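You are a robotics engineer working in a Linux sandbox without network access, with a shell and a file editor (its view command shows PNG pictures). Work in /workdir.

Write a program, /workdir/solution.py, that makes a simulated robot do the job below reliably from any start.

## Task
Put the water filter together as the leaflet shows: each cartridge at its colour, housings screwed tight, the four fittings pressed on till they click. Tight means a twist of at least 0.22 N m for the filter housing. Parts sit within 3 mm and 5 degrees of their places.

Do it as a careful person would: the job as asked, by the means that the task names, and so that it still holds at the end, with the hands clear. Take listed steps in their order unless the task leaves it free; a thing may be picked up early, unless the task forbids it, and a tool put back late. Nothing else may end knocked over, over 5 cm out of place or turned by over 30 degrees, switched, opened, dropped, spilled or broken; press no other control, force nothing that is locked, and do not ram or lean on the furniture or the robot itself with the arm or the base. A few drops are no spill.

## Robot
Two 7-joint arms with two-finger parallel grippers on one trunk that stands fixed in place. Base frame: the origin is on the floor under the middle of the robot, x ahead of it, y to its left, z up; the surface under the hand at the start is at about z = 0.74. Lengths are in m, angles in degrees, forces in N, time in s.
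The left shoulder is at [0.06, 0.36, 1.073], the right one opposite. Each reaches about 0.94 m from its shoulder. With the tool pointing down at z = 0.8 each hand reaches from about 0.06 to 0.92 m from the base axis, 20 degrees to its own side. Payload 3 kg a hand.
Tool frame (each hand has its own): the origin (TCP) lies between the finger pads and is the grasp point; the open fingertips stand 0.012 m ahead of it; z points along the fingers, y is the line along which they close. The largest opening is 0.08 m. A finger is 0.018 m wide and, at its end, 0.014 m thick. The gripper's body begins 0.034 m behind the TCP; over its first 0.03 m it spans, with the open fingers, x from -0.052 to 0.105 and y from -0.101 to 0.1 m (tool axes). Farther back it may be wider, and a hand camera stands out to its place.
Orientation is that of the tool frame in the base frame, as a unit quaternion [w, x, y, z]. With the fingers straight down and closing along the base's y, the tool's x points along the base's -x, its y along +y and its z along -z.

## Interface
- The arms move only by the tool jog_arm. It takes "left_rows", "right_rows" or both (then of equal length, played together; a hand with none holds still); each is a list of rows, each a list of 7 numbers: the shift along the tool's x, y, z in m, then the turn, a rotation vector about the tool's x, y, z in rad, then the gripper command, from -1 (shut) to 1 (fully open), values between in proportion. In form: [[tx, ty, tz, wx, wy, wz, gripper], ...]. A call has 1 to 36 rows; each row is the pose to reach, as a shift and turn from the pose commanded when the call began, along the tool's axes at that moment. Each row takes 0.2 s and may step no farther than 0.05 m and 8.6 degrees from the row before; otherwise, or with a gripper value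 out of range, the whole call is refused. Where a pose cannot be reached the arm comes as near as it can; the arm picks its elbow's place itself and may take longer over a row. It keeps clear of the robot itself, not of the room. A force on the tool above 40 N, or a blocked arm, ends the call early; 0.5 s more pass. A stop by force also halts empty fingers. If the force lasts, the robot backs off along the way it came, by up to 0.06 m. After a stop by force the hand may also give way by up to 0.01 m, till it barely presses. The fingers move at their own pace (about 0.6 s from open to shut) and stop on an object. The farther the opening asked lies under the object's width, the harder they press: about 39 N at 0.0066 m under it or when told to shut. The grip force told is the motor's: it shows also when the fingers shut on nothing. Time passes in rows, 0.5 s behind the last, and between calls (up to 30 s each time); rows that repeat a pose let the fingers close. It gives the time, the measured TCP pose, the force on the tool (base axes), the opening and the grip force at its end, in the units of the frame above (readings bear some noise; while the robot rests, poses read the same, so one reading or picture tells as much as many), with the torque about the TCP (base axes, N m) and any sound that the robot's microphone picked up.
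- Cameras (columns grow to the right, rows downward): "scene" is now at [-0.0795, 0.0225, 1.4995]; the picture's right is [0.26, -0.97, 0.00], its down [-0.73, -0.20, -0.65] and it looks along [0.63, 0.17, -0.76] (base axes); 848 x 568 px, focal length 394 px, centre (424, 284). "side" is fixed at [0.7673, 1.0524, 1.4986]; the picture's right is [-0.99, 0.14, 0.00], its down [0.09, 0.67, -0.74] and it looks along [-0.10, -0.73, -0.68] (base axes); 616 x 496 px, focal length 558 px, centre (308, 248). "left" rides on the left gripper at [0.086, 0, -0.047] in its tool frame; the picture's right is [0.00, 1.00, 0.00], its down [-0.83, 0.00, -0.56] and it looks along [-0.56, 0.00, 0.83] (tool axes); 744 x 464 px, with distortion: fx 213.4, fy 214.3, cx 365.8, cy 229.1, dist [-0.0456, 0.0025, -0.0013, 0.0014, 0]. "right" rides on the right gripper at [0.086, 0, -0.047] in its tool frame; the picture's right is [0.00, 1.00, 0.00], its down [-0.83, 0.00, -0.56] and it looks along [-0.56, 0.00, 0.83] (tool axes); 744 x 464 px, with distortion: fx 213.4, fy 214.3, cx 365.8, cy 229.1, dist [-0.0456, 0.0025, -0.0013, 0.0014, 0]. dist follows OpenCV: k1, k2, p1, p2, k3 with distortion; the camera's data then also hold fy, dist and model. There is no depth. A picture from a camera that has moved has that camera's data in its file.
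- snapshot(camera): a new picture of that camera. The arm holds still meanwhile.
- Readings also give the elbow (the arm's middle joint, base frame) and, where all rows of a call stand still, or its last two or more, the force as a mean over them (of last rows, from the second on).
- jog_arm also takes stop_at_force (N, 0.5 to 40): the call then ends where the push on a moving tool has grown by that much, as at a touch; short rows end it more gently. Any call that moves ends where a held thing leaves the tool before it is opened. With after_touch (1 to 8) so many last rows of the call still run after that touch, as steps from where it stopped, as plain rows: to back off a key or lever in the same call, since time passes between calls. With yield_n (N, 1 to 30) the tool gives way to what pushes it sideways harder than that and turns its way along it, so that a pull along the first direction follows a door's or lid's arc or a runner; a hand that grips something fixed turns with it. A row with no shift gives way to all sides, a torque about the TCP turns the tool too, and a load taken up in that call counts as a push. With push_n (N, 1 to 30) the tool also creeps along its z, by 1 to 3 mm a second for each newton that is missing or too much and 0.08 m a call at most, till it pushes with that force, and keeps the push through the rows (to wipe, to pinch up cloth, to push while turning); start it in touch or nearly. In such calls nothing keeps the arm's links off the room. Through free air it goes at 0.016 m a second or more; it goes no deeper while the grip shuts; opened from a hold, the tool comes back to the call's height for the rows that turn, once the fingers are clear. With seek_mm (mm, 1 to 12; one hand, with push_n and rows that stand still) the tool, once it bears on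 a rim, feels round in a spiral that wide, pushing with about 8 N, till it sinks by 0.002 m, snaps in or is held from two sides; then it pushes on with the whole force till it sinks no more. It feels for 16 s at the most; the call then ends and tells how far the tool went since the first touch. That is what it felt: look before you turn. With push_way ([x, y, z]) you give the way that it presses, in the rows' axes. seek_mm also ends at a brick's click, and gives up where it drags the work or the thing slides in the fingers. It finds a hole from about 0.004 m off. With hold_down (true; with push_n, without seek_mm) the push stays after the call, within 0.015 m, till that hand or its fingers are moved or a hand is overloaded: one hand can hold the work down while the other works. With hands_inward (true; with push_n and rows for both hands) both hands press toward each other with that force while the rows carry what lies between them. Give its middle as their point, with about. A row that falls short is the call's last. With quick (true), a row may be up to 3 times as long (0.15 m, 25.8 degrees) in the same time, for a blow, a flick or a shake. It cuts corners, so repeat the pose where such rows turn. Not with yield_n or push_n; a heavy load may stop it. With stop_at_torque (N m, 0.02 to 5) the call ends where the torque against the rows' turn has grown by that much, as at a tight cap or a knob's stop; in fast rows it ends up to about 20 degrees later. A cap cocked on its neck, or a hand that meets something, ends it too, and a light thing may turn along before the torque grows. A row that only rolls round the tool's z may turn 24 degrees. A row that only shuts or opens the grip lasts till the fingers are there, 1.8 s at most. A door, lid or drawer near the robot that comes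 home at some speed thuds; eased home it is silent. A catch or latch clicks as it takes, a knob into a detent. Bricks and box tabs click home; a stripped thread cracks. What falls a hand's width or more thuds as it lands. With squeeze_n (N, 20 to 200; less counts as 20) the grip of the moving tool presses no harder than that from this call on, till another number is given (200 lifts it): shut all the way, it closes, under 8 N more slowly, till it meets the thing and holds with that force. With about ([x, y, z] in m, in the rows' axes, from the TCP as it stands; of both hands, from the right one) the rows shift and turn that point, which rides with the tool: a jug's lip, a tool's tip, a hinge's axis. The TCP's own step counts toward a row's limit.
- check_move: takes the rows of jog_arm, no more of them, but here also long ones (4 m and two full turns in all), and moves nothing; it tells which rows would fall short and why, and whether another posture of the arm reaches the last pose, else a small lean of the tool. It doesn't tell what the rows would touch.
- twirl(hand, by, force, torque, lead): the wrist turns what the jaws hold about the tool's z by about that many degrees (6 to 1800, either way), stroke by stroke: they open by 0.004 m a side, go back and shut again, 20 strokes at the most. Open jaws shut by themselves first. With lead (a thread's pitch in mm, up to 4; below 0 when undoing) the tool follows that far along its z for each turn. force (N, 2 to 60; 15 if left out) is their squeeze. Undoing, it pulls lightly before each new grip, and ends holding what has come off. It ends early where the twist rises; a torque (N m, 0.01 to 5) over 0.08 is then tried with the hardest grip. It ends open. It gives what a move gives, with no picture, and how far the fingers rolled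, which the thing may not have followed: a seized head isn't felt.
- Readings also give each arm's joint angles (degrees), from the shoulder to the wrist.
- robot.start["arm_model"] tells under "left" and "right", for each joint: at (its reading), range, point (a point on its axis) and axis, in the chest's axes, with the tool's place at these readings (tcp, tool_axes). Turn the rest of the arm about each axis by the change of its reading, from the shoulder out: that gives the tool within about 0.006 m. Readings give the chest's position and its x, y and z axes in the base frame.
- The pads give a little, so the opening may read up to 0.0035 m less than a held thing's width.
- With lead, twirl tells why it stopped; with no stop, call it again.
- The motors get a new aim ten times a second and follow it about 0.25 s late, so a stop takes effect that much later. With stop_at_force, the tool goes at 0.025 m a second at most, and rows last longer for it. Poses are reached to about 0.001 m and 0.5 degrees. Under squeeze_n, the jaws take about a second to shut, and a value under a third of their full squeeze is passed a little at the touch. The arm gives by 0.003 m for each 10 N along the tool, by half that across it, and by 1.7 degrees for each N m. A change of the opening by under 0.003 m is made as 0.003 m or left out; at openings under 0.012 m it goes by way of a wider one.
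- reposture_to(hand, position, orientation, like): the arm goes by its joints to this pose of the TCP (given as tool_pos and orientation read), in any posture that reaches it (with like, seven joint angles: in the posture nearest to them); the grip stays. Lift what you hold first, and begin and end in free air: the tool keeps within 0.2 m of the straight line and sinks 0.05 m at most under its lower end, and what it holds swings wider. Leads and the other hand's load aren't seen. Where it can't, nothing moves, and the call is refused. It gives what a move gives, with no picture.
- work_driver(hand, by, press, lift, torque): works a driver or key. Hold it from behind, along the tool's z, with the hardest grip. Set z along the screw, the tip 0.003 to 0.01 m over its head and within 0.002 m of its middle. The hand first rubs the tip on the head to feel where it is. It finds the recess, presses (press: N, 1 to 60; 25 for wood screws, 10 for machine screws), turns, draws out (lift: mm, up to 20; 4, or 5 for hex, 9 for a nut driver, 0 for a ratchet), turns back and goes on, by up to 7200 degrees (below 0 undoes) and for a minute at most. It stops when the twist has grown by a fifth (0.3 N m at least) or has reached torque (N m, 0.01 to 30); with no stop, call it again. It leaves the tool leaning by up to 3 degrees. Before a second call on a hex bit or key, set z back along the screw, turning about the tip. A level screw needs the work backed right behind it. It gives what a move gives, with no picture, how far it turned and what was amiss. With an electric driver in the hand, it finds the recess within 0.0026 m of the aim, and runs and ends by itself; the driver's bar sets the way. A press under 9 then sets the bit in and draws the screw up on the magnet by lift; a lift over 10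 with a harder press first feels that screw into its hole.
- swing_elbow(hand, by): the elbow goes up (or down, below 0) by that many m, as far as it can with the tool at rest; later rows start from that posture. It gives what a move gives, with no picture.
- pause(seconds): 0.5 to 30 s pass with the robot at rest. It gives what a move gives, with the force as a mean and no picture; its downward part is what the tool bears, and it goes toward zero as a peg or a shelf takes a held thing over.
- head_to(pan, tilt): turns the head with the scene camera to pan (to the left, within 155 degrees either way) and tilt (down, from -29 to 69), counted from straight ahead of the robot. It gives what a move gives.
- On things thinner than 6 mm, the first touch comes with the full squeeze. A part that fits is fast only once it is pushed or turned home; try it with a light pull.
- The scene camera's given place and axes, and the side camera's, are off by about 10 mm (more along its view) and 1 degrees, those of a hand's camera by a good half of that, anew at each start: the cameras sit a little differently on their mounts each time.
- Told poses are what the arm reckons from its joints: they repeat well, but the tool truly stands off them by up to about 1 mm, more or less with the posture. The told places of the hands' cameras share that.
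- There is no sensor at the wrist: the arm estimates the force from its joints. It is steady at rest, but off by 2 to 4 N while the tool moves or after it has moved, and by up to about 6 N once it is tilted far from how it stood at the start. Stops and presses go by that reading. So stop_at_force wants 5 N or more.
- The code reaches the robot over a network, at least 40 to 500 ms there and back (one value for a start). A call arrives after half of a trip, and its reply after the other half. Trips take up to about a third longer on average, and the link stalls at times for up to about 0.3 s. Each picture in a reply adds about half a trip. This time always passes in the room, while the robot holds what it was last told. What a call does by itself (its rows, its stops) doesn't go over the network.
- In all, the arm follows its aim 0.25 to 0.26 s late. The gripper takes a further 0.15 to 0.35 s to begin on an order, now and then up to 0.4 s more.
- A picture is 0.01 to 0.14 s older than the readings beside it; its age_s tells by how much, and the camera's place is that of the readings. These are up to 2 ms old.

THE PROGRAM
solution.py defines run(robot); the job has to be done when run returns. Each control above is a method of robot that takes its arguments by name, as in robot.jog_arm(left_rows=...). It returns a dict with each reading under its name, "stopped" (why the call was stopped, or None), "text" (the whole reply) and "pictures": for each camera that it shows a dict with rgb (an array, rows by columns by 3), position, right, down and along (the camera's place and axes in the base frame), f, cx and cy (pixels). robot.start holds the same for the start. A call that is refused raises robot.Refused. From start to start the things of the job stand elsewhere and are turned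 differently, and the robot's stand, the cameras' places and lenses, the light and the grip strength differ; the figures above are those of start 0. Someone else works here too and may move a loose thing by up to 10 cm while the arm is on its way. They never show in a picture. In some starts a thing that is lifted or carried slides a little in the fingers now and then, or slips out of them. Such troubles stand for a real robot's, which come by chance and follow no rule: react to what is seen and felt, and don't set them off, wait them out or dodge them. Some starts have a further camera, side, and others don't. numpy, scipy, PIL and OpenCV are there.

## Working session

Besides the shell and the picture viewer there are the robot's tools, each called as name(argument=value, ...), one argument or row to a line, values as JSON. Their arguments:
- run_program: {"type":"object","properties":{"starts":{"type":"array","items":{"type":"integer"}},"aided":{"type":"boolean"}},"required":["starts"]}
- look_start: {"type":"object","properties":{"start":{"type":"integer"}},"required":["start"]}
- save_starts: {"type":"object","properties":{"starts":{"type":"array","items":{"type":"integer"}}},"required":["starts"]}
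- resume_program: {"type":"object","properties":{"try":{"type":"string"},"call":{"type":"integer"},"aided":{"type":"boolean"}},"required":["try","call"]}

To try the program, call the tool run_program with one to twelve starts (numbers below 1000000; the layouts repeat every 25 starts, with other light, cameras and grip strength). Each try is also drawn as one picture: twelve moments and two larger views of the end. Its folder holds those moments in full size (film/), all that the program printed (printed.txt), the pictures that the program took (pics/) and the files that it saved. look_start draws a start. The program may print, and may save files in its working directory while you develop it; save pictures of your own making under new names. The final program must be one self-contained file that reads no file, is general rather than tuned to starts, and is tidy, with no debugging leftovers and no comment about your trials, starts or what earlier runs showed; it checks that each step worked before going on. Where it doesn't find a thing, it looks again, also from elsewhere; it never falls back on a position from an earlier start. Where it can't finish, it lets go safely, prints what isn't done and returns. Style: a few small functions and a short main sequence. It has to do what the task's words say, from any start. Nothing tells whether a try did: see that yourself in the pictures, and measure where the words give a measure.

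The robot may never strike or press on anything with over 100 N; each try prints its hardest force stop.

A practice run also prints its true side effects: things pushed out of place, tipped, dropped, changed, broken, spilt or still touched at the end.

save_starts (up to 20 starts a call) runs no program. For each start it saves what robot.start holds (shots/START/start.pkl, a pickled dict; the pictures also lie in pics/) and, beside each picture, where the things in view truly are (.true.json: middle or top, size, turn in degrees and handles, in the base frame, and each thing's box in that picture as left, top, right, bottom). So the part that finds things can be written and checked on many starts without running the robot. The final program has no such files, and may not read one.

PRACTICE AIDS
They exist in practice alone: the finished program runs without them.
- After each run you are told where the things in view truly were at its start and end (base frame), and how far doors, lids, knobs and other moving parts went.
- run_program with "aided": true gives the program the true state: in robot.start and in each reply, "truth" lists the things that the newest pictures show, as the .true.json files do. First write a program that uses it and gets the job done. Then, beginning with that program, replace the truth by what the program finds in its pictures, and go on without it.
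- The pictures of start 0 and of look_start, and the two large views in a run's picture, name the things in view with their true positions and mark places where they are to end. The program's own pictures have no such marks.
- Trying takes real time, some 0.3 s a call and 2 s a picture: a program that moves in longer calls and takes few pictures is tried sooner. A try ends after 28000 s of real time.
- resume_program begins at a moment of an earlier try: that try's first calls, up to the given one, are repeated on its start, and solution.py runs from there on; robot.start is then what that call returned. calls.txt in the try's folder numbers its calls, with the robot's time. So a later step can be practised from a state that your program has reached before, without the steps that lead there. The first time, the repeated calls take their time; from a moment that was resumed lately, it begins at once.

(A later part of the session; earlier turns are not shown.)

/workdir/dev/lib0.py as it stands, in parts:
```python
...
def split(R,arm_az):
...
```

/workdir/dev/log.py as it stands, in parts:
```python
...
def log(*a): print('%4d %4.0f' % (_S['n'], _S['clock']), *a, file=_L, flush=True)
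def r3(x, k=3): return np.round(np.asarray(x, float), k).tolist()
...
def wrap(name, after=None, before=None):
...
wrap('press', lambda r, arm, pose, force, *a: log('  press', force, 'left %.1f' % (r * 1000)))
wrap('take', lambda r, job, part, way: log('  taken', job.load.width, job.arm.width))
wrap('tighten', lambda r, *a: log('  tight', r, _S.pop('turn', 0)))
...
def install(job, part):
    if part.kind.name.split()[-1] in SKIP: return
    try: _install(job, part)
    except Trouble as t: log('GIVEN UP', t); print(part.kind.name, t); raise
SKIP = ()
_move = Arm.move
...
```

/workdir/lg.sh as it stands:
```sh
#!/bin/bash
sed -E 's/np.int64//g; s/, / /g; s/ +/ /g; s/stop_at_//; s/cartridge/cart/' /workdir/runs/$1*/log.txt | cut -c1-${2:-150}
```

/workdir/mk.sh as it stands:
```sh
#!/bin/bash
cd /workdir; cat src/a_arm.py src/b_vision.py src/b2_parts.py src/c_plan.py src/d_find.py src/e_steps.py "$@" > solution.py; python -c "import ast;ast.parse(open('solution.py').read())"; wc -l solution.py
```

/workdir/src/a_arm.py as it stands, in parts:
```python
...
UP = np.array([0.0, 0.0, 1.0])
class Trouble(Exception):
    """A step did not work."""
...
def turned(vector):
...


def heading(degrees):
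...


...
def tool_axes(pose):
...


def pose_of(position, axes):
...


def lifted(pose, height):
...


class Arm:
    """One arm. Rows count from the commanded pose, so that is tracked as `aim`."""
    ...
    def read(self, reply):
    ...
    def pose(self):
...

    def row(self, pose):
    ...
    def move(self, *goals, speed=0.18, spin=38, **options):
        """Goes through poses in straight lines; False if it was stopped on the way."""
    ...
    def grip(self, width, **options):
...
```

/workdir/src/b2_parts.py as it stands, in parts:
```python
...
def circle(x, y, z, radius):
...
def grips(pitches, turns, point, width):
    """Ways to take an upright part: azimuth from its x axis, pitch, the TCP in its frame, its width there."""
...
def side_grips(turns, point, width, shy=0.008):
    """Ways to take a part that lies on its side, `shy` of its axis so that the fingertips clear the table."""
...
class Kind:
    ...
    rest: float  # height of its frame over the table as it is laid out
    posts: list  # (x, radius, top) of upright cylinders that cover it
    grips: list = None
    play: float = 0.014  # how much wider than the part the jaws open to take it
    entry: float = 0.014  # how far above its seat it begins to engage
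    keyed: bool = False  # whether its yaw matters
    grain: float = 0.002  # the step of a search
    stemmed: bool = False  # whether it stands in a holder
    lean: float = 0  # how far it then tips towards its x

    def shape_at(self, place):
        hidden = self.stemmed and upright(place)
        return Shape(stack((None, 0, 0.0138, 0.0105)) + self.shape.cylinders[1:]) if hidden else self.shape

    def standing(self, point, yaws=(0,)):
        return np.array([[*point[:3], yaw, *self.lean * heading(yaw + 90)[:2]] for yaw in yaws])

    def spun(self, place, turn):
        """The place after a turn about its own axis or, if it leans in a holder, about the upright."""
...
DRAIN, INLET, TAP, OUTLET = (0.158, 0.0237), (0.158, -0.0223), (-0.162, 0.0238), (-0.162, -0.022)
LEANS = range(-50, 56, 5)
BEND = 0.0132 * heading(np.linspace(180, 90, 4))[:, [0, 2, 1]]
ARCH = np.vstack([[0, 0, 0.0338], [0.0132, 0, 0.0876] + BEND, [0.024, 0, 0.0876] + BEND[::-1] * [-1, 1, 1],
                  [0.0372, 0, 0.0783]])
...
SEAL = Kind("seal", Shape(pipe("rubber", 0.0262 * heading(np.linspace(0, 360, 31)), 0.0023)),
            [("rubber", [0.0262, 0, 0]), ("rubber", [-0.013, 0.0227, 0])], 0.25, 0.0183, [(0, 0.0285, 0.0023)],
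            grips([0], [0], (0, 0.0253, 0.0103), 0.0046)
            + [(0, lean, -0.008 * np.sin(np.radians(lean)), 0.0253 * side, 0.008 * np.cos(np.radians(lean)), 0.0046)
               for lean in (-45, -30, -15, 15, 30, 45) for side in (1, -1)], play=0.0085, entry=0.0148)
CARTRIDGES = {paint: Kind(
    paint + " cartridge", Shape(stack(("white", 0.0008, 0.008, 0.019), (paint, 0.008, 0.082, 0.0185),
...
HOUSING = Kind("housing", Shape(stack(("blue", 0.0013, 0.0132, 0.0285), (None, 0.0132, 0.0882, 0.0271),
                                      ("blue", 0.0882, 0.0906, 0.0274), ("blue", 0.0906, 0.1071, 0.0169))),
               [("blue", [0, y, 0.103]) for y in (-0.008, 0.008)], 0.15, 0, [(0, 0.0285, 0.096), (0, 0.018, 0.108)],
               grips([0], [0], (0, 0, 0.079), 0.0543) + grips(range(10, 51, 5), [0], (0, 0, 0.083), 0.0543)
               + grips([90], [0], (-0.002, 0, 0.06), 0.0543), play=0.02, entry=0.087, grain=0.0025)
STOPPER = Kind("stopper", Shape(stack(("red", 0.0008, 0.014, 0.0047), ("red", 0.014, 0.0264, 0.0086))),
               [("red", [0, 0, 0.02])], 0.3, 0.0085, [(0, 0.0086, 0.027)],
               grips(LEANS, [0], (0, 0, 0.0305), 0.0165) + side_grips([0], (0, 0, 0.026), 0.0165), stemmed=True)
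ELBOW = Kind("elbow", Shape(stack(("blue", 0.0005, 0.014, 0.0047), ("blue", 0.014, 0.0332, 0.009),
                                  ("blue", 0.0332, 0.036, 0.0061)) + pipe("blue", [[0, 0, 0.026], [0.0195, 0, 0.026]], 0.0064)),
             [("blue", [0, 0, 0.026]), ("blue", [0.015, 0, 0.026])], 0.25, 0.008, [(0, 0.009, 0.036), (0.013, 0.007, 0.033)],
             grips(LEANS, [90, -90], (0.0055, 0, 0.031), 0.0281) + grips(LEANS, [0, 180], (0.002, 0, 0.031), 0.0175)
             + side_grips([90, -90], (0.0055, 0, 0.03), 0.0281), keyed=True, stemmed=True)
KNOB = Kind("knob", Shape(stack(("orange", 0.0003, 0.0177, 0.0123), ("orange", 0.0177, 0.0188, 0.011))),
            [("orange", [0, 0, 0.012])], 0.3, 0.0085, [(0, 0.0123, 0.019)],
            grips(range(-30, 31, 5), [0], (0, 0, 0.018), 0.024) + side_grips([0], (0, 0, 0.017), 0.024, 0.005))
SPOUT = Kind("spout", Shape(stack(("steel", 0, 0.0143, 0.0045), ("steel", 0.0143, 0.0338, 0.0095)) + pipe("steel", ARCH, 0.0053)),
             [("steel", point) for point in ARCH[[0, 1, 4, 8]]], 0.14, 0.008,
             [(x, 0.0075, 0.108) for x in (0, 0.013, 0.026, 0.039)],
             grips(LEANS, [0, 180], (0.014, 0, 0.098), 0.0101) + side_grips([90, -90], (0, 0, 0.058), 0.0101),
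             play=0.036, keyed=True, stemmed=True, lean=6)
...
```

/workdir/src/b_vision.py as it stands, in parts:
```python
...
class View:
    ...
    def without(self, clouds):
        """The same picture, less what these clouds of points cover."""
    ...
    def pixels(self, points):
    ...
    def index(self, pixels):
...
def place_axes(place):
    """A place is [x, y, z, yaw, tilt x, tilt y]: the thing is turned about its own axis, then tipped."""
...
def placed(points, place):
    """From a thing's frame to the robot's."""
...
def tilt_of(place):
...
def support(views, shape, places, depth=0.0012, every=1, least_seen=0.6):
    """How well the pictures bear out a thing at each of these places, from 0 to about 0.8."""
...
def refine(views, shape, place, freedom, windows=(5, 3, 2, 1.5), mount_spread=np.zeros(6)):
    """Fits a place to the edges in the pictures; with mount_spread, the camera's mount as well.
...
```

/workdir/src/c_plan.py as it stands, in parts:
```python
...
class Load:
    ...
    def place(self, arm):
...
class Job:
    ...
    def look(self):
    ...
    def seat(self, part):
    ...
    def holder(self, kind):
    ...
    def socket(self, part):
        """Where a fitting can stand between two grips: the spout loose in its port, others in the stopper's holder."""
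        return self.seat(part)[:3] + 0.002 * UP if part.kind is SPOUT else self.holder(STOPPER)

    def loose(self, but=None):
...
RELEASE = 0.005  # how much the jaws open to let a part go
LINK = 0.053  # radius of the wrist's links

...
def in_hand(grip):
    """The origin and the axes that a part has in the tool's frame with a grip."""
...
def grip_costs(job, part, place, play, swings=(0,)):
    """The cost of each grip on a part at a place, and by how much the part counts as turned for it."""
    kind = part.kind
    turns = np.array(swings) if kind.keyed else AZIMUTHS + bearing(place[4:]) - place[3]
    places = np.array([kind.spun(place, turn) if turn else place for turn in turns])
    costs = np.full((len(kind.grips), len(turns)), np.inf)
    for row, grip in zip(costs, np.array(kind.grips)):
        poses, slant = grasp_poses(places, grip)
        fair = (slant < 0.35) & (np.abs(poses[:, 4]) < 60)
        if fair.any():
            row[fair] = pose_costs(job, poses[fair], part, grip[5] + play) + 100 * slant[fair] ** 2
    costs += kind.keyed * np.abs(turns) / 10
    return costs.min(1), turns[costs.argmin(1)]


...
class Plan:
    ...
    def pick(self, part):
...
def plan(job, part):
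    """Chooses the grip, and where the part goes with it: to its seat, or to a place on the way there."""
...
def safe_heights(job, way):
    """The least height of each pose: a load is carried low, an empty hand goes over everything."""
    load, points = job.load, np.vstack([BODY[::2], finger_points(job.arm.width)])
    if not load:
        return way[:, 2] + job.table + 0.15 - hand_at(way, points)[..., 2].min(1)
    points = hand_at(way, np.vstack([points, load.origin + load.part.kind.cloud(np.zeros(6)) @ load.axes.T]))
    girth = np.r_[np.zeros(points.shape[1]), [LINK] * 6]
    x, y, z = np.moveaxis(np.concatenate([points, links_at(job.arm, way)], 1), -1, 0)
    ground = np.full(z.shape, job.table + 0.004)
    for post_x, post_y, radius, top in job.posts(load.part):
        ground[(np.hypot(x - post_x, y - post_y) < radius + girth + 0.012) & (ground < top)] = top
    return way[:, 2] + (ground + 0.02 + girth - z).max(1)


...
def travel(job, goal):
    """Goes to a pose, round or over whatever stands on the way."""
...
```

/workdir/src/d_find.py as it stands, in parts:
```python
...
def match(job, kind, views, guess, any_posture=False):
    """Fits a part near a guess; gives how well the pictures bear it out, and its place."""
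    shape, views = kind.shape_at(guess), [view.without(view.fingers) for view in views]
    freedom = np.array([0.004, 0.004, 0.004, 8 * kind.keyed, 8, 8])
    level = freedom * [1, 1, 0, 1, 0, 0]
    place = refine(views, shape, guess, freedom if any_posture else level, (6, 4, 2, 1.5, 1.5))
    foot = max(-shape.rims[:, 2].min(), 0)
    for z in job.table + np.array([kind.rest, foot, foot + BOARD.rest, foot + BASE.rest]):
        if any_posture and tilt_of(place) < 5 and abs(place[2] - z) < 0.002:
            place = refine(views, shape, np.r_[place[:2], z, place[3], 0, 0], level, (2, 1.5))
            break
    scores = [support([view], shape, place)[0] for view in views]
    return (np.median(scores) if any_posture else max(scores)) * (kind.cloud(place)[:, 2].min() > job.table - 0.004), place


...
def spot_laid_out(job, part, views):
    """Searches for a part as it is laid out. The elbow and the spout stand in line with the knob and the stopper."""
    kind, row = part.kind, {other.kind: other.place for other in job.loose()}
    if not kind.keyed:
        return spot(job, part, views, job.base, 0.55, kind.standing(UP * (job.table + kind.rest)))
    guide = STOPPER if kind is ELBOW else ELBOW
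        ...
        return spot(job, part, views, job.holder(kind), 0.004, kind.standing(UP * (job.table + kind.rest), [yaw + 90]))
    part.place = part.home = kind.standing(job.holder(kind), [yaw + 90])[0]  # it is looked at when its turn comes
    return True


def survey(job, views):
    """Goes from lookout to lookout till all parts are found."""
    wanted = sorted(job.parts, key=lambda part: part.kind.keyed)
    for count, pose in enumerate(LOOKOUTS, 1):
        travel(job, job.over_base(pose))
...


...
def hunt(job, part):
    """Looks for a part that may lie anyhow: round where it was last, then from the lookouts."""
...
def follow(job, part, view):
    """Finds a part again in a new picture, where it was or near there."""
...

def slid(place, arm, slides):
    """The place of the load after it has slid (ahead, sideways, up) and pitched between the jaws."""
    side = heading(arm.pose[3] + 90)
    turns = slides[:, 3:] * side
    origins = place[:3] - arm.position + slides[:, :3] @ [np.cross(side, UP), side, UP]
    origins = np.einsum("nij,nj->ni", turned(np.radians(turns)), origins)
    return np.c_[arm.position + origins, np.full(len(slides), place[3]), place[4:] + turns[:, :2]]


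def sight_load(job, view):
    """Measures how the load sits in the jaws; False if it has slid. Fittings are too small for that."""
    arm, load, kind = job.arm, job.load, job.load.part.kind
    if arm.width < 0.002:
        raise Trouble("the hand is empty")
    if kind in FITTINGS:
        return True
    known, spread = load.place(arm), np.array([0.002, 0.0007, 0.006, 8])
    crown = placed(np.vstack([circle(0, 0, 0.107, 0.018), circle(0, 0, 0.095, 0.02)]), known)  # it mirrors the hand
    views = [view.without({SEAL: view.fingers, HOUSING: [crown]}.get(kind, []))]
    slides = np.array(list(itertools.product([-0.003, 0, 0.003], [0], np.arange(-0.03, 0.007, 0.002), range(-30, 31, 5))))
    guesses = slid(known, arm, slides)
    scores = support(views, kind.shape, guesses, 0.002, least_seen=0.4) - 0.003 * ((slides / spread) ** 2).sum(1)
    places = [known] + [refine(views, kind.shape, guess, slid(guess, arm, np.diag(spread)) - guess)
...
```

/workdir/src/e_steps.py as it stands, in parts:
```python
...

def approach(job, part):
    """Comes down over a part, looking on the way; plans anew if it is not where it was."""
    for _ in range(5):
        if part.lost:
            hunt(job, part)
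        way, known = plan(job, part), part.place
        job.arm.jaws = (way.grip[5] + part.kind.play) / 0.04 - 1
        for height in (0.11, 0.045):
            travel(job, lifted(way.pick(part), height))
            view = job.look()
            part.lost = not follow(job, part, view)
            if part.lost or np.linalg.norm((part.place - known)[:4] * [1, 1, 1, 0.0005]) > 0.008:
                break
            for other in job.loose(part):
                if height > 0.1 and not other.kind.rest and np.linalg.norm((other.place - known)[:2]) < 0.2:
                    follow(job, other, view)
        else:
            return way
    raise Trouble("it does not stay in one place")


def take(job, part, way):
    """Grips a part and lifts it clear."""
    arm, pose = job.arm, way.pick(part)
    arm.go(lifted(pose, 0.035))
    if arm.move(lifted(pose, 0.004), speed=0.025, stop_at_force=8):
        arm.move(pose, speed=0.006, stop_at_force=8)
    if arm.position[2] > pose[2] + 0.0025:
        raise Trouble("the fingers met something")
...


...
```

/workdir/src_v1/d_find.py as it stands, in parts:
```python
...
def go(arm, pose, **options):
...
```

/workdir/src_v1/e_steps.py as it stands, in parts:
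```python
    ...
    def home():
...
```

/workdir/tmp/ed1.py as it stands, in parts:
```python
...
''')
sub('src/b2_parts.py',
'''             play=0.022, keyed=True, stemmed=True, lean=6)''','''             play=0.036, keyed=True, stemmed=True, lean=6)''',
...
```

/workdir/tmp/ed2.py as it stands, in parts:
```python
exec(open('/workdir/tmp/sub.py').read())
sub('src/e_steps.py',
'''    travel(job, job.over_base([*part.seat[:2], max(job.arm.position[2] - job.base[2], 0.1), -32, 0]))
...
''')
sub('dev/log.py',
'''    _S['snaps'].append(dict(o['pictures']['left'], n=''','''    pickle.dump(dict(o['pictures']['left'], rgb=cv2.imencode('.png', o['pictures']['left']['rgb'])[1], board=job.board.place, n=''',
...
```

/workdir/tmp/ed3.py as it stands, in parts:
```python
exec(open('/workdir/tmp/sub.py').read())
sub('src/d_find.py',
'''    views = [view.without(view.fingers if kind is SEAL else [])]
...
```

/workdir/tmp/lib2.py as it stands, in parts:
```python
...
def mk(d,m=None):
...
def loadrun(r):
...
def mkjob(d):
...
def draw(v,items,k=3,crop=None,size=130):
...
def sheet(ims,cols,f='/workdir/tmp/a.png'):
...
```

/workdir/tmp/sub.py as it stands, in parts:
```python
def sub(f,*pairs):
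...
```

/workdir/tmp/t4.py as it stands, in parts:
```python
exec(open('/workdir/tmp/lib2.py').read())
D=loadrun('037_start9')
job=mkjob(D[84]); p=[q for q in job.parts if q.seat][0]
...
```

```bash
cd /workdir && ./lg.sh 037_start7 170 | awk '$1>=449 && $1<=510' | grep -v MOVED | head -30; ./lg.sh 037_start23 170 | awk '$1>=522 && $1<=545'; ./lg.sh 037_start23 | grep -c 'press 8 left 1[12]'; cat > tmp/t6.py <<'E'
exec(open('/workdir/tmp/lib2.py').read())
ims=[]
D=loadrun('037_start7')
for n in [n for n in sorted(D) if 466<n<492]:
    d=D[n]; v=mk(d); p=np.array([.7015,.5475,.748,0,0,0]); ims.append(draw(v,[(ELBOW.shape_at(p),p)],k=4,crop=p[:3]+[0,0,.02],size=80)); cv2.putText(ims[-1],'%d %.2f'%(n,support([v.without(v.fingers)],ELBOW.shape_at(p),p)[0]),(5,20),0,.6,(0,0,255),2)
ims=ims[:5]
for r in ('23','0','7','30'):
  D=loadrun('037_start'+r); N=[n for n in sorted(D) if D[n]['held'] and D[n]['part']=='spout']
  for n in N[-2:]:
    d=D[n]; v=mk(d); job=mkjob(d); p=job.load.place(job.arm); ims.append(draw(v,[(SPOUT.shape,p)],k=2,crop=p[:3]+[0,0,.07],size=160)); cv2.putText(ims[-1],'%s %d %.2f'%(r,n,support([v.without(v.fingers)],SPOUT.shape,p)[0]),(5,20),0,.6,(0,0,255),2)
    print(r,n,p,job.arm.pose,[(t['centre'],t['yaw'],t['tilt']) for t in d['truth'] if t['name']=='spout'],placed(np.array([.0165,0,.054]),p))
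sheet(ims,5)
E
python tmp/t6.py
```

```text
 449 816 base ok [0.6584 0.2933 0.774 35.1278] [0.44] err [0.1 -0.0 0.0] yaw 0.1 tilt 0
 449 816 confirm True err [0.9 -0.4 -0.5] tilt 0
 449 816 ===== elbow [0.158 -0.0223 0 90]
 449 816 plan [-90.0 15.0 0.006 0.0 0.031 0.028] pick [41.0 15.0] [0.7006 0.5452 0.7480 0 0 0] swing 0 17s
 452 839 sight elbow ok [0.7408 0.5841 0.7480 133 0 0] [0.26] err [0.0 0.1 0.0] yaw -0.9 tilt 0
 454 841 sight elbow ok [0.7411 0.5844 0.7480 135 0 0] [0.33] err [0.3 0.3 0.0] yaw 0.7 tilt 0
 459 850 taken 0.028 0.028
 464 860 sight board ok [0.7207 0.5653 0.7480 44 0 0] [0.87] 
 464 860 load ok ([0.47] 'err [0.3 -0.6 0.3] yaw 0.2 tilt 0') 0.028 
 466 864 press 8 left -0.2
 468 868 plan [90.0 20.0 0.006 0.0 0.031 0.028] pick [90.0 20.0] False swing 0 1s
 473 878 sight elbow NO [0.7010 0.5461 0.7480 0 0 0] [0.29] err [0.5 -1.9 0.0] yaw 0.0 tilt 0
 473 878 sight elbow NO [0.7010 0.5461 0.7480 0 0 0] [0.29] err [0.5 -1.9 0.0] yaw 0.0 tilt 0
 473 878 HUNT elbow
 486 906 sight elbow ok [0.7015 0.5475 0.7480 -0 0 0] [0.26 0.27 0.33] err [1.0 -0.6 0.0] yaw -0.2 tilt 0
 486 906 found [0.7015 0.5475 0.7480 -0 0 0] 8s
 486 906 plan [90.0 20.0 0.006 0.0 0.031 0.028] pick [90.0 20.0] False swing 0 1s
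 490 919 sight elbow NO [0.7015 0.5475 0.7480 -0 0 0] [0.24] err [1.0 -0.6 0.0] yaw -0.2 tilt 0
 490 919 sight elbow NO [0.7015 0.5475 0.7480 -0 0 0] [0.24] err [1.0 -0.6 0.0] yaw -0.2 tilt 0
 490 919 HUNT elbow
 503 945 sight elbow ok [0.7015 0.5474 0.7480 0 0 0] [0.32 0.25 0.28] err [1.0 -0.5 0.0] yaw 0.3 tilt 0
 503 945 found [0.7015 0.5474 0.7480 0 0 0] 7s
 503 945 plan [90.0 20.0 0.006 0.0 0.031 0.028] pick [-270.0 20.0] False swing 0 1s
 507 958 sight elbow NO [0.7015 0.5474 0.7480 0 0 0] [0.25] err [1.0 -0.5 0.0] yaw 0.3 tilt 0
 507 958 sight elbow NO [0.7015 0.5474 0.7480 0 0 0] [0.25] err [1.0 -0.5 0.0] yaw 0.3 tilt 0
 507 958 HUNT elbow
 522 1007 base ok [0.675 0.2894 0.774 42.1037] [0.64] err [0.0 -0.3 0.0] yaw 0.1 tilt 0
 522 1007 confirm True err [-0.2 -0.5 -0.5] tilt 0
 522 1007 ===== spout [-0.162 -0.022 0 90]
 522 1007 plan [180.0 0.0 0.014 0.0 0.098 0.01] pick [-46.0 6.0] False swing 0 1s
 525 1014 sight board ok [0.7208 0.5658 0.7480 44 0 0] [0.82] 
 525 1014 spout True False [0.7836 0.6267 0.7480 134 -4 -4] [0.44] err [0.3 0.6 -1.0] yaw -0.2 tilt 5
 527 1016 sight board ok [0.7206 0.5657 0.7480 44 0 0] [0.83] 
 527 1016 spout True False [0.7836 0.6265 0.7480 134 -4 -4] [0.39] err [0.3 0.4 -1.0] yaw -0.2 tilt 5
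 532 1026 taken 0.0101 0.0101
 537 1036 load ok ([0.27] 'err [0.8 -1.7 -2.3] yaw 0.2 tilt 3') 0.0101 
 537 1036 base ok [0.6751 0.2894 0.774 42.0653] [0.47] err [0.1 -0.3 0.0] yaw 0.1 tilt 0
 540 1041 load ok ([0.39] 'err [1.4 -1.2 -1.9] yaw 0.1 tilt 3') 0.0101 
 540 1041 base ok [0.6751 0.2892 0.774 42.0499] [0.66] err [0.1 -0.5 0.0] yaw 0.0 tilt 0
 542 1045 press 8 left 11.8
 545 1049 press 8 left 11.7
30
23 537 [  0.4879   0.2552   0.7677 132.203    0.1048  -0.0464] [  0.4785   0.2653   0.8654 -47.797   -0.0464] [([0.476, 0.269, 0.824], -138.0, 3)] [0.4768 0.2673 0.8217]
23 540 [  0.5696   0.1647   0.8021 132.0983   0.2094  -0.093 ] [  0.5601   0.1747   0.8998 -47.9019  -0.093 ] [([0.557, 0.178, 0.858], -138.0, 3)] [0.5584 0.1768 0.8561]
0 513 [  0.462    0.2572   0.7639 130.3455  -0.1593   0.2599] [  0.4537   0.2678   0.8613 -49.6544  14.9533] [([0.454, 0.267, 0.818], -139.0, 3)] [0.4516 0.2699 0.818 ]
0 516 [  0.5422   0.1638   0.8023 130.4124   0.1579  -0.1371] [  0.5332   0.1739   0.8997 -49.5877  14.9688] [([0.533, 0.174, 0.857], -139.0, 3)] [0.5314 0.1763 0.8564]
7 626 [  0.4698   0.2818   0.7675 124.9739   0.       0.    ] [  0.462    0.2929   0.8652 -55.0261   0.    ] [([0.461, 0.294, 0.822], -145.0, 2)] [0.4603 0.2953 0.8215]
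7 629 [  0.5391   0.1831   0.8024 124.9739   0.       0.    ] [  0.5313   0.1942   0.9001 -55.0261   0.    ] [([0.53, 0.196, 0.857], -145.0, 2)] [0.5296 0.1966 0.8564]
30 517 [  0.4501   0.2655   0.7635 130.5618   0.0959   0.2083] [  0.4412   0.2762   0.8613 -49.438   -0.2083] [([0.441, 0.277, 0.817], -140.0, 1)] [0.4396 0.278  0.8176]
30 520 [  0.5295   0.1723   0.8024 130.2016  -0.0965  -0.2079] [  0.5199   0.1834   0.9001 -49.7982   0.2079] [([0.52, 0.184, 0.856], -140.0, 0)] [0.5186 0.185  0.8564]
```

View /workdir/tmp/a.png

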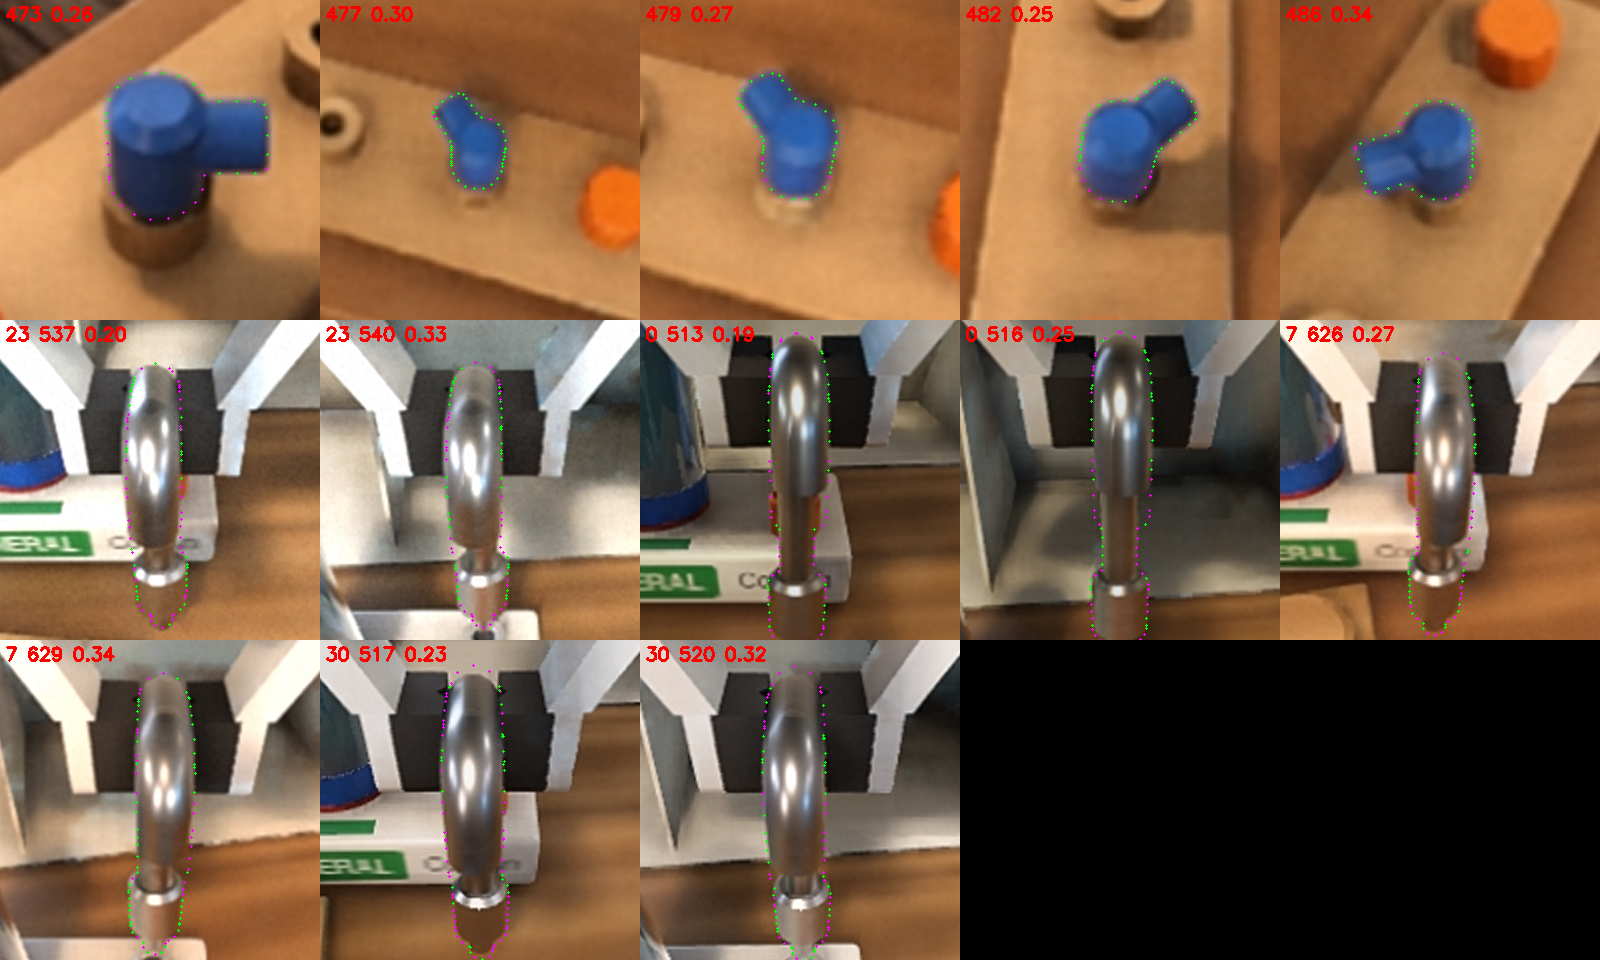

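```bash
cd /workdir && cat > tmp/t7.py <<'E'
exec(open('/workdir/tmp/lib2.py').read())
def est(job,view,known,mask):
    arm,kind=job.arm,job.load.part.kind; spread=np.array([0.002, 0.0007, 0.004, 8])
    views=[view.without(view.fingers if mask else [])]
    slides = np.array(list(itertools.product([-0.002, 0, 0.002], [0], np.arange(-0.012, 0.005, 0.001), range(-20, 21, 2))))
    guesses = slid(known, arm, slides)
    scores = support(views, kind.shape, guesses, 0.0012, least_seen=0.4) - 0.003 * ((slides / spread) ** 2).sum(1)
    places = [known] + [refine(views, kind.shape, guess, slid(guess, arm, np.diag(spread)) - guess,(3,2,1.5)) for guess in [known, *guesses[np.argsort(-scores)[:2]]]]
    return places,support(views, kind.shape, places, least_seen=0.4)
mask=int(sys.argv[1]); R={}
for run in ('0','7','23','30'):
    D=loadrun('037_start'+run)
    for n,d in sorted(D.items()):
        if d['held'] and d['part'] in('stopper','elbow','knob','spout'):
            job=mkjob(d); v=mk(d); true=job.load.place(job.arm); row=[]
            for sl in ([0,0,0,0],[0,0,0,7],[0,0,0,-7],[0,0,.004,0],[0,0,.005,7],[0,0,.005,-7]):
                known=slid(true,job.arm,np.array([sl],float))[0]
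                P,S=est(job,v,known,mask); i=1+(S[1:]+[.03,0,0]).argmax(); e=P[i]-true
                row.append((S[i]-S[0],np.linalg.norm(e[:2])*1000,e[2]*1000,tilt_of(e),S[i]))
            R.setdefault(d['part'],[]).append(row)
for name,r in R.items():
  r=np.array(r); print('mask',mask,name,len(r),'score',np.percentile(r[:,0,4],[0,50]).round(2))
  for k in range(6): print(' ',k,'gain',np.percentile(r[:,k,0],[0,50,100]).round(2),'xy',np.percentile(r[:,k,1],[50,100]).round(1),'z',np.percentile(abs(r[:,k,2]),[50,100]).round(1),'tilt',np.percentile(r[:,k,3],[50,100]).round(1))
E
python tmp/t7.py 0 & python tmp/t7.py 1 > tmp/o2.txt; wait; grep -A1 mask tmp/o2.txt; python - <<'E'
exec(open('/workdir/tmp/lib2.py').read())
for run in ('0','7','23','30'):
    D=loadrun('037_start'+run); o={}
    for n,d in sorted(D.items()):
        if not d['held'] and d['part'] in('elbow','stopper','knob') and not [p for p in d['parts'] if p['kind']==d['part']][0]['touched']:
            v=mk(d); rgb=cv2.GaussianBlur(v.rgb,(0,0),.7); s=rgb[::4,::4].reshape(-1,3); h=lambda im:-np.diff(np.log(im+.04),axis=-1)
            s=s[np.linalg.norm(h(s/255)-.05,axis=-1)<.2]; w=np.median(s[s[:,1]>=np.percentile(s[:,1],75)],0)
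            i=v.index(v.pixels(d['place'][:3]+[0,0,{'elbow':.027,'stopper':.02,'knob':.012}[d['part']]])); o[d['part']]=(h(rgb[i]/w).round(2).tolist(),v.paints[:6,i[0],i[1]].max().round(2))
    print(run,{k:(np.round(a,2).tolist(),float('%.2f'%b)) for k,(a,b) in o.items()})
E
```

```text
mask 0 stopper 8 score [0.61 0.71]
  0 gain [0.02 0.1  0.37] xy [2.5 3.3] z [0.5 3. ] tilt [2.4 3.9]
  1 gain [0.19 0.25 0.42] xy [2.6 3.6] z [0.6 3.1] tilt [2.4 4.3]
  2 gain [0.11 0.13 0.34] xy [1.8 3.3] z [0.5 3.1] tilt [2.3 4. ]
  3 gain [0.42 0.5  0.55] xy [2.5 3.3] z [0.5 3. ] tilt [2.4 4.1]
  4 gain [0.47 0.57 0.68] xy [2.6 3.9] z [0.6 3. ] tilt [1.5 4.4]
  5 gain [0.38 0.46 0.61] xy [2.  2.7] z [0.5 3.1] tilt [2.  3.6]
mask 0 elbow 12 score [0.25 0.35]
  0 gain [0.02 0.06 0.17] xy [ 2.3 10. ] z [0.7 2.1] tilt [ 2.6 14. ]
  1 gain [-0.    0.13  0.25] xy [2.8 8.3] z [0.9 2.5] tilt [ 2.6 10.7]
  2 gain [-0.04  0.04  0.08] xy [ 3.7 12.3] z [0.5 1.4] tilt [ 5.7 23. ]
  3 gain [0.14 0.22 0.4 ] xy [ 3. 10.] z [0.8 2.1] tilt [ 5.5 14. ]
  4 gain [0.18 0.28 0.44] xy [3.2 8.4] z [0.8 2.7] tilt [2.8 9.6]
  5 gain [0.18 0.25 0.39] xy [ 3.6 14. ] z [0.4 0.8] tilt [ 5.  22.9]
mask 0 knob 8 score [0.61 0.69]
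  0 gain [0.04 0.23 0.33] xy [1.1 3.4] z [1.3 3.3] tilt [2.1 4.7]
  1 gain [0.03 0.1  0.3 ] xy [0.3 1.9] z [1.1 3. ] tilt [2.5 8.8]
  2 gain [0.05 0.32 0.43] xy [1.6 3.3] z [1.6 3.2] tilt [3.6 6.2]
  3 gain [0.33 0.48 0.59] xy [1.7 3.4] z [1.5 3.3] tilt [2.9 5.5]
  4 gain [0.36 0.49 0.59] xy [1.7 2.9] z [1.5 3. ] tilt [2.9 4.4]
  5 gain [0.32 0.49 0.58] xy [1.6 4. ] z [1.5 3.4] tilt [1.8 9.3]
mask 0 spout 8 score [0.32 0.38]
  0 gain [-0.01  0.06  0.13] xy [2.7 3.1] z [0.6 0.7] tilt [0.9 2.3]
  1 gain [0.12 0.15 0.23] xy [2.7 3.8] z [0.7 2.5] tilt [0.8 1. ]
  2 gain [0.01 0.1  0.17] xy [ 3.3 18. ] z [0.9 3.2] tilt [ 1.4 12. ]
  3 gain [0.09 0.13 0.19] xy [1.8 3.2] z [0.6 2.1] tilt [0.6 1.8]
  4 gain [0.18 0.27 0.29] xy [2.6 4.1] z [1.  2.7] tilt [1.  1.6]
  5 gain [0.17 0.21 0.27] xy [ 2.7 16.9] z [0.4 1.3] tilt [ 1.4 11.7]
mask 1 stopper 8 score [0.68 0.79]
  0 gain [0.03 0.09 0.48] xy [2.  3.4] z [0.5 3.2] tilt [2.2 3.7]
--
mask 1 elbow 12 score [0.28 0.39]
  0 gain [0.05 0.11 0.2 ] xy [ 3.1 11.1] z [0.7 2. ] tilt [ 3.4 15.3]
--
mask 1 knob 8 score [0.56 0.76]
  0 gain [0.06 0.26 0.33] xy [0.7 1.7] z [1.2 1.4] tilt [0.8 1.6]
--
mask 1 spout 8 score [0.24 0.35]
  0 gain [0.03 0.06 0.17] xy [2.  3.7] z [0.4 4.7] tilt [1.  2.4]
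0 {'stopper': ([1.43, 0.01], 0.98), 'elbow': ([-0.49, -0.68], 0.84), 'knob': ([0.67, 1.61], 0.81)}
7 {'stopper': ([1.3, -0.03], 0.89), 'elbow': ([-0.49, -0.76], 0.8), 'knob': ([0.63, 1.35], 0.89)}
23 {'stopper': ([1.3, 0.09], 0.95), 'elbow': ([-0.48, -0.67], 0.82), 'knob': ([0.52, 1.44], 0.73)}
30 {'stopper': ([1.54, 0.02], 0.98), 'elbow': ([-0.55, -0.66], 0.92), 'knob': ([0.59, 1.44], 0.8)}
```

```bash
cd /workdir; ls -l --time-style=full-iso runs/037_start*/log.txt runs/037_start0/ | cut -c24-120 | head -20; cat src/c_plan.py | sed -n '/^def in_hand/,/^def grip_costs/p'
```

```text
t 15238 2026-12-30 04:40:19.992715116 +0000 runs/037_start0/log.txt
t 17072 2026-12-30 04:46:43.168731278 +0000 runs/037_start23/log.txt
t 15349 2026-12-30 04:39:56.612714130 +0000 runs/037_start30/log.txt
t 14880 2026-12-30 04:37:59.879417477 +0000 runs/037_start36/log.txt
t 18450 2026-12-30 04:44:43.824726244 +0000 runs/037_start7/log.txt
t  4920 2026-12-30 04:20:30.288664936 +0000 runs/037_start9/log.txt



t    10435 1970-01-01 00:00:00.000000000 +0000 calls.txt
t     4096 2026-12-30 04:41:00.868716840 +0000 film
t  1999298 1970-01-01 00:00:00.000000000 +0000 film.png
t    15238 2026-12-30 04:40:19.992715116 +0000 log.txt
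t     4096 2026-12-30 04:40:19.820750270 +0000 pics
t       10 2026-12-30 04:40:23.740715274 +0000 printed.txt
t    73211 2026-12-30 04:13:50.098901123 +0000 solution.py
t 36350528 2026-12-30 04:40:19.952715114 +0000 views.pkl
def in_hand(grip):
    """The origin and the axes that a part has in the tool's frame with a grip."""
    axes = tool_axes(np.r_[0, 0, 0, grip[:2]]).T
    return -axes @ grip[2:5], axes


def grasp_poses(places, grip):
    """The poses for a grip on a part at these places, and by how much the level jaws miss its slant."""
    origin, axes = in_hand(grip)
    wanted = place_axes(places) @ axes.T
    poses = pose_of(places[..., :3], wanted)
    poses[..., :3] -= tool_axes(poses) @ origin
    return poses, np.abs(wanted[..., 2, 1])


def grip_costs(job, part, place, play, swings=(0,)):
```

```bash
cd /workdir && cat > tmp/ed4.py <<'E'
exec(open('/workdir/tmp/sub.py').read())
sub('src/b2_parts.py',
'''    lean: float = 0  # how far it then tips towards its x
''','''    lean: float = 0  # how far it then tips towards its x
    slides: tuple = (0.002, 0.0007, 0.006, 8, 0)  # usual shift (ahead, sideways, up), pitch and roll in the jaws
''',
'''grips([0], [0], (0, 0.0253, 0.0103), 0.0046)''','''grips([0], [0], (0, 0.0253, 0.0113), 0.0046)''',
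'''for side in (1, -1)], play=0.0085, entry=0.0148)''','''for side in (1, -1)],
            play=0.0085, entry=0.0148, slides=(0.002, 0.0007, 0.0012, 8, 8))''',
'''side_grips([0], (0, 0, 0.026), 0.0165), stemmed=True)''','''side_grips([0], (0, 0, 0.026), 0.0165),
               stemmed=True, slides=SINKS)''',
'''[0.015, 0, 0.026])], 0.25,''','''[0.015, 0, 0.026])], 0.17,''',
'''keyed=True, stemmed=True)
KNOB''','''keyed=True, stemmed=True, slides=SINKS)
KNOB''',
'''0.024, 0.005))''','''0.024, 0.005),
            slides=SINKS)''',
'''LEANS = range(-50, 56, 5)
''','''LEANS = range(-50, 56, 5)
SINKS = (0, 0, 0.006, 0, 0)  # of a small fitting in the jaws, pictures tell the height alone
''')
sub('src/c_plan.py',
('def grasp_poses','def grip_costs'),'''def grasp_poses(places, grip):
    """The poses for a grip on a part at these places, and by how much the level jaws miss its slant."""
    axes, hand = place_axes(places), tool_axes(np.r_[0, 0, 0, grip[:2]])
    poses = pose_of(places[..., :3] + axes @ (grip[2:5] + PINCH * hand[:, 2]), axes @ hand)
    poses[..., :3] -= PINCH * tool_axes(poses)[..., 2]
    return poses, np.abs(axes[..., 2, :] @ hand[:, 1])


''',
'''LINK = 0.053''','''PINCH = 0.008  # how far ahead of the TCP a part turns between the pads
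LINK = 0.053''',
'''+ 100 * slant[fair] ** 2
''','''+ 100 * slant[fair] ** 2
            row += 1500 * (poses[:, 2].max() - poses[:, 2]) * (kind is SEAL)  # a tipped ring is freest at its top
''',
'''return self.seat(part)[:3] + 0.002 * UP if''','''return placed(np.r_[OUTLET, 0.002], self.base) if''',
'''    return way[:, 2] + (ground + 0.02 + girth - z).max(1)''','''    gap = 0.02 if load.part.kind.rest else 0.04  # a tall part may slide far down in the jaws
    return way[:, 2] + (ground + gap + girth - z).max(1)''')
sub('src/d_find.py',
'''{other.kind: other.place for other in job.loose()}''','''{other.kind: other.place for other in job.loose() if not other.touched}''',
'''    """Goes from lookout to lookout till all parts are found."""
    wanted = sorted(job.parts, key=lambda part: part.kind.keyed)
''','''    """Goes from lookout to lookout till all parts are found that the hand has not had yet."""
    wanted = sorted((part for part in job.parts if not part.touched), key=lambda part: part.kind.keyed)
    for part in wanted:
        part.lost = True
''',
'''    part.place = part.home = kind.standing(job.holder(kind), [yaw + 90])[0]  # it is looked at when its turn comes
''','''    part.place = part.home = kind.standing(job.holder(kind), [yaw + 90])[0]
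    part.lost = False  # it is looked at when its turn comes
''',
'''and tilt_of(place) < 5 and abs''','''and tilt_of(place) < (3 if kind is SEAL else 7) and abs''',
('def slid','    places = [known] + '),'''def slid(place, arm, slides):
    """The place of the load after it has slid (ahead, sideways, up), pitched and rolled between the jaws."""
    ahead, side, pivot = heading(arm.pose[3]), heading(arm.pose[3] + 90), arm.position + PINCH * arm.axes[:, 2]
    turns = slides[:, 3:] @ [side, ahead]
    origins = np.einsum("nij,nj->ni", turned(np.radians(turns)), place[:3] - pivot + slides[:, :3] @ [ahead, side, UP])
    return np.c_[pivot + origins, np.full(len(slides), place[3]), place[4:] + turns[:, :2]]


def sight_load(job, view):
    """Measures how the load sits in the jaws; False if it has slid."""
    arm, load, kind = job.arm, job.load, job.load.part.kind
    if arm.width < 0.002:
        raise Trouble("the hand is empty")
    known, spread = load.place(arm), np.array(kind.slides)
    crown = placed(np.vstack([circle(0, 0, 0.107, 0.018), circle(0, 0, 0.095, 0.02)]), known)  # it mirrors the hand
    views = [view.without([crown] if kind is HOUSING else view.fingers if kind in (SEAL, STOPPER, ELBOW, KNOB) else [])]
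    steps = np.array(list(itertools.product([-1.5, 0, 1.5], [0], np.arange(-15, 4) / 3, np.arange(-12, 13) / 3,
                                            np.arange(-4, 5) * 0.75)))
    steps = np.unique(steps * (spread > 0), axis=0)
    guesses = slid(known, arm, steps * spread)
    scores = support(views, kind.shape, guesses, 0.002, least_seen=0.4) - 0.003 * (steps ** 2).sum(1)
''')
sub('src/e_steps.py',
('def approach','def take'),'''def approach(job, part):
    """Comes down over a part, looking on the way; searches or plans anew if it is not where it was."""
    for _ in range(5):
        known, searched = part.place, part.lost
        if part.lost and part.touched:
            hunt(job, part)
        elif part.lost:
            survey(job, [])  # its neighbours may have been moved with it
        sure = searched and np.linalg.norm((part.place - known)[:3]) < 0.004
        way, known = plan(job, part), part.place
        job.arm.jaws = (way.grip[5] + part.kind.play) / 0.04 - 1
        for height in (0.11, 0.045):
            travel(job, lifted(way.pick(part), height))
            view = job.look()
            seen = follow(job, part, view) or sure
            shift = np.linalg.norm((part.place - known)[:4] * [1, 1, 1, 0.0005])
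            part.lost = not seen or (shift > 0.02 and not part.touched)
            if part.lost or shift > 0.008:
                break
            for other in job.loose(part):
                if height > 0.1 and not other.kind.rest and np.linalg.norm((other.place - known)[:2]) < 0.2:
                    follow(job, other, view)
        else:
            return way
    raise Trouble("it does not stay in one place")


''',
'''        arm.move(pose, speed=0.006, stop_at_force=8)
''','''        arm.move(lifted(pose, -0.003 * (part.kind is SEAL)), speed=0.006, stop_at_force=8)
''')
sub('dev/log.py',"wrap('take',","wrap('feel_in', lambda r, arm, home, *a: np.abs(r - home).max() > 1e-5 and log('  felt at', r3([1000 * (r - home)[:3] @ heading(home[3] + t) for t in (0, 90)], 1)))\nwrap('survey', None, lambda *a: log('SURVEY'))\nwrap('take',",
"log('  taken', job.load.width, job.arm.width)","log('  taken', job.load.width, job.arm.width, 'dz %.1f' % (1000 * (job.load.origin - in_hand(way.grip)[0])[2]))")
open('/workdir/dev/drop.py','w').write('''
# ---- dev only: lets parts fall on purpose to try the recovery
_rng = None; _align = align; _play = Arm.play
def align(job, part, way):
    global _rng
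    _rng = _rng or np.random.default_rng(int(abs(job.bench[0]) * 1e7) + SEED)
    if not hasattr(part, 'dropped'):
        part.dropped = _rng.random() < DROP.get(part.kind.name.split()[-1], 0)
        _S['drop'] = int(_rng.integers(1, 30 if part.kind is SEAL else 45)) if part.dropped else None
    try: r = _align(job, part, way)
    except Trouble: _S['drop'] = None; raise
    if _S.get('drop'): _S['drop'] = 1; job.arm.go(job.arm.pose)
    return r
def _play2(arm, poses, **k):
    n = _S.get('drop')
    if n and n > len(poses): _S['drop'] = n - len(poses)
    elif n:
        _S['drop'] = None; poses = (list(poses) + [poses[-1]] * 4)[:n + 4]
        rows = [arm.row(p) for p in poses]
        for row in rows[n - 1:]: row[6] = (arm.width + .012) / .04 - 1
        arm.read(arm.robot.jog_arm(left_rows=rows)); arm.aim, arm.aim_axes = arm.position, arm.axes
        _play(arm, [arm.pose]); log('DROPPED at', r3(arm.position)); arm.stopped = 'emulated: left the tool'; return
    _play(arm, poses, **k)
Arm.play = _play2
''')
E
python tmp/ed4.py && sed -n '/^def sight_load/,$p' src/d_find.py | tail -14 && cat > tmp/t8.py <<'E'
exec(open('/workdir/tmp/lib2.py').read())
CEN = {'elbow': [.0055, 0, .018], 'spout': [.0165, 0, .054], 'seal': [0, 0, 0], 'housing': [0, 0, .054], 'stopper': [0, 0, .0135], 'knob': [0, 0, .0095]}
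for run in sys.argv[1:]:
    D=loadrun(run); k=0; t0=time.time()
    for n,d in sorted(D.items()):
        if d['held']:
            job=mkjob(d); v=mk(d); b=job.load.place(job.arm); k+=1
            try: r=sight_load(job,v)
            except Trouble as e: r=e
            if r is not True:
                a=job.load.place(job.arm); c=placed(np.array(CEN.get(d['part'],[0,0,.045])),a); t=min(d['truth'],key=lambda t:np.linalg.norm(t['centre']-c))
                print(run,n,d['part'],r,(a-b),'err',((c-t['centre'])*1000).round(1),'tilt %.0f true'%tilt_of(a),t['tilt'])
    print(run,k,'%.1fs each'%((time.time()-t0)/k))
E
python tmp/t8.py 037_start0 037_start7 037_start36 & python tmp/t8.py 037_start23 037_start30 032_start21 > tmp/o2.txt; wait; cat tmp/o2.txt
```

```text
                                            np.arange(-4, 5) * 0.75)))
    steps = np.unique(steps * (spread > 0), axis=0)
    guesses = slid(known, arm, steps * spread)
    scores = support(views, kind.shape, guesses, 0.002, least_seen=0.4) - 0.003 * (steps ** 2).sum(1)
    places = [known] + [refine(views, kind.shape, guess, slid(guess, arm, np.diag(spread)) - guess)
                        for guess in [known, *guesses[np.argsort(-scores)[:2]]]]
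    scores = support(views, kind.shape, places, least_seen=0.4) + [0.12, 0.03, 0, 0]
    place = places[scores.argmax()]
    if scores.max() < kind.least:
        raise Trouble("it sits askew in the hand")
    if np.linalg.norm((place - known) * [1, 1, 1, 0, 0.0005, 0.0005]) < 0.0025:
        return True
    load.origin, load.axes = (place[:3] - arm.position) @ arm.axes, arm.axes.T @ place_axes(place)
    return False
037_start0 24 0.2s each
037_start7 434 stopper False [ 0.      0.     -0.0029  0.      0.      0.    ] err [ 0.1 -0.4 -0.3] tilt 0 true 0
037_start7 24 0.3s each
037_start36 303 housing False [ 0.008  -0.0096 -0.0214 -0.     -4.8615 -4.0714] err [0.5 1.  0.3] tilt 6 true 6
037_start36 15 0.3s each
037_start23 68 seal False [ 0.0012 -0.0004  0.0042  0.     -8.701  10.0575] err [ 0.9 -1.5 -0.8] tilt 13 true 12
037_start23 70 seal False [-0.0031  0.0033 -0.0006  0.     -5.9837 10.144 ] err [-0.7  1.   1.8] tilt 12 true 13
037_start23 25 0.3s each
037_start30 517 spout False [ 0.002  -0.002  -0.0004  0.     -1.9319 -1.6536] err [-0.9  0.8 -0.6] tilt 2 true 1
037_start30 24 0.3s each
032_start21 179 green cartridge False [ 0.002  -0.0003 -0.0052  0.     -0.0211 -5.2732] err [ 0.   0.4 -0.1] tilt 45 true 46
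032_start21 183 green cartridge False [ 0.0011 -0.0013 -0.005   0.     -3.5331 -3.5613] err [ 0.  -0.5 -0.9] tilt 45 true 46
032_start21 186 green cartridge False [ 0.0075 -0.0072 -0.0023 -0.     -5.0267 -5.9892] err [ 0.8 -1.6 -0.3] tilt 8 true 9
032_start21 32 0.2s each
```

```bash
cd /workdir && sed -i "s/print(part.kind.name, t); raise$/print(part.kind.name, t); part.lost = True; GO_ON or _raise(t)/; s/^SKIP = ()/SKIP = (); GO_ON = False\ndef _raise(t): raise t/" dev/log.py && cat > dev/x.py <<'E'
GO_ON = True; SEED = 1
DROP = {'seal': .6, 'cartridge': .45, 'housing': .45, 'stopper': .5, 'elbow': .35, 'knob': .5, 'spout': .5}
_print = print
def print(*a, **k):
    if 'file' in k or not (isinstance(a[0], str) and ': ' in a[0]): _print(*a, **k)
E
./mk.sh dev/log.py dev/drop.py dev/x.py; cat > tmp/chk.py <<'E'
import ast,builtins,os
src=open('/workdir/solution.py').read(); t=ast.parse(src)
defs=set(dir(builtins))
for n in ast.walk(t):
    if isinstance(n,(ast.FunctionDef,ast.ClassDef)): defs.add(n.name)
    if isinstance(n,ast.arg): defs.add(n.arg)
    if isinstance(n,ast.Name) and isinstance(n.ctx,ast.Store): defs.add(n.id)
    if isinstance(n,ast.alias): defs.add((n.asname or n.name).split('.')[0])
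    if isinstance(n,ast.ExceptHandler) and n.name: defs.add(n.name)
print('undefined',{n.id for n in ast.walk(t) if isinstance(n,ast.Name) and n.id not in defs})
os.chdir('/tmp'); exec(src)
E
python tmp/chk.py; F=0 python tmp/plan3.py 9 | cut -c1-400
```

```text
1491 solution.py
undefined set()
== 9 23s seal p0 az -57>-107 c 6,0  0.05/0.08 | seal p0 az -67>-87 c 6,0  0.05/0.08 | seal p0 az -77>-97 c 6,0  0.05/0.08 | yellow p10 az -77>-97 c 0,0 0.05/0.07 0.07/0.08 | green  p20 az -47>-107 c 1,1 0.05/0.07 0.07/0.08 | black  p35 az -47>-37 c 4,3 0.05/0.06 0.07/0.08 | housin p0 az -117>-107 c 0,0 0.04/0.05 0.14/0.16 | housin p0 az -117>-97 c 0,0 0.05/0.06 0.14/0.16 | housin p0 az -137>-137 c
```

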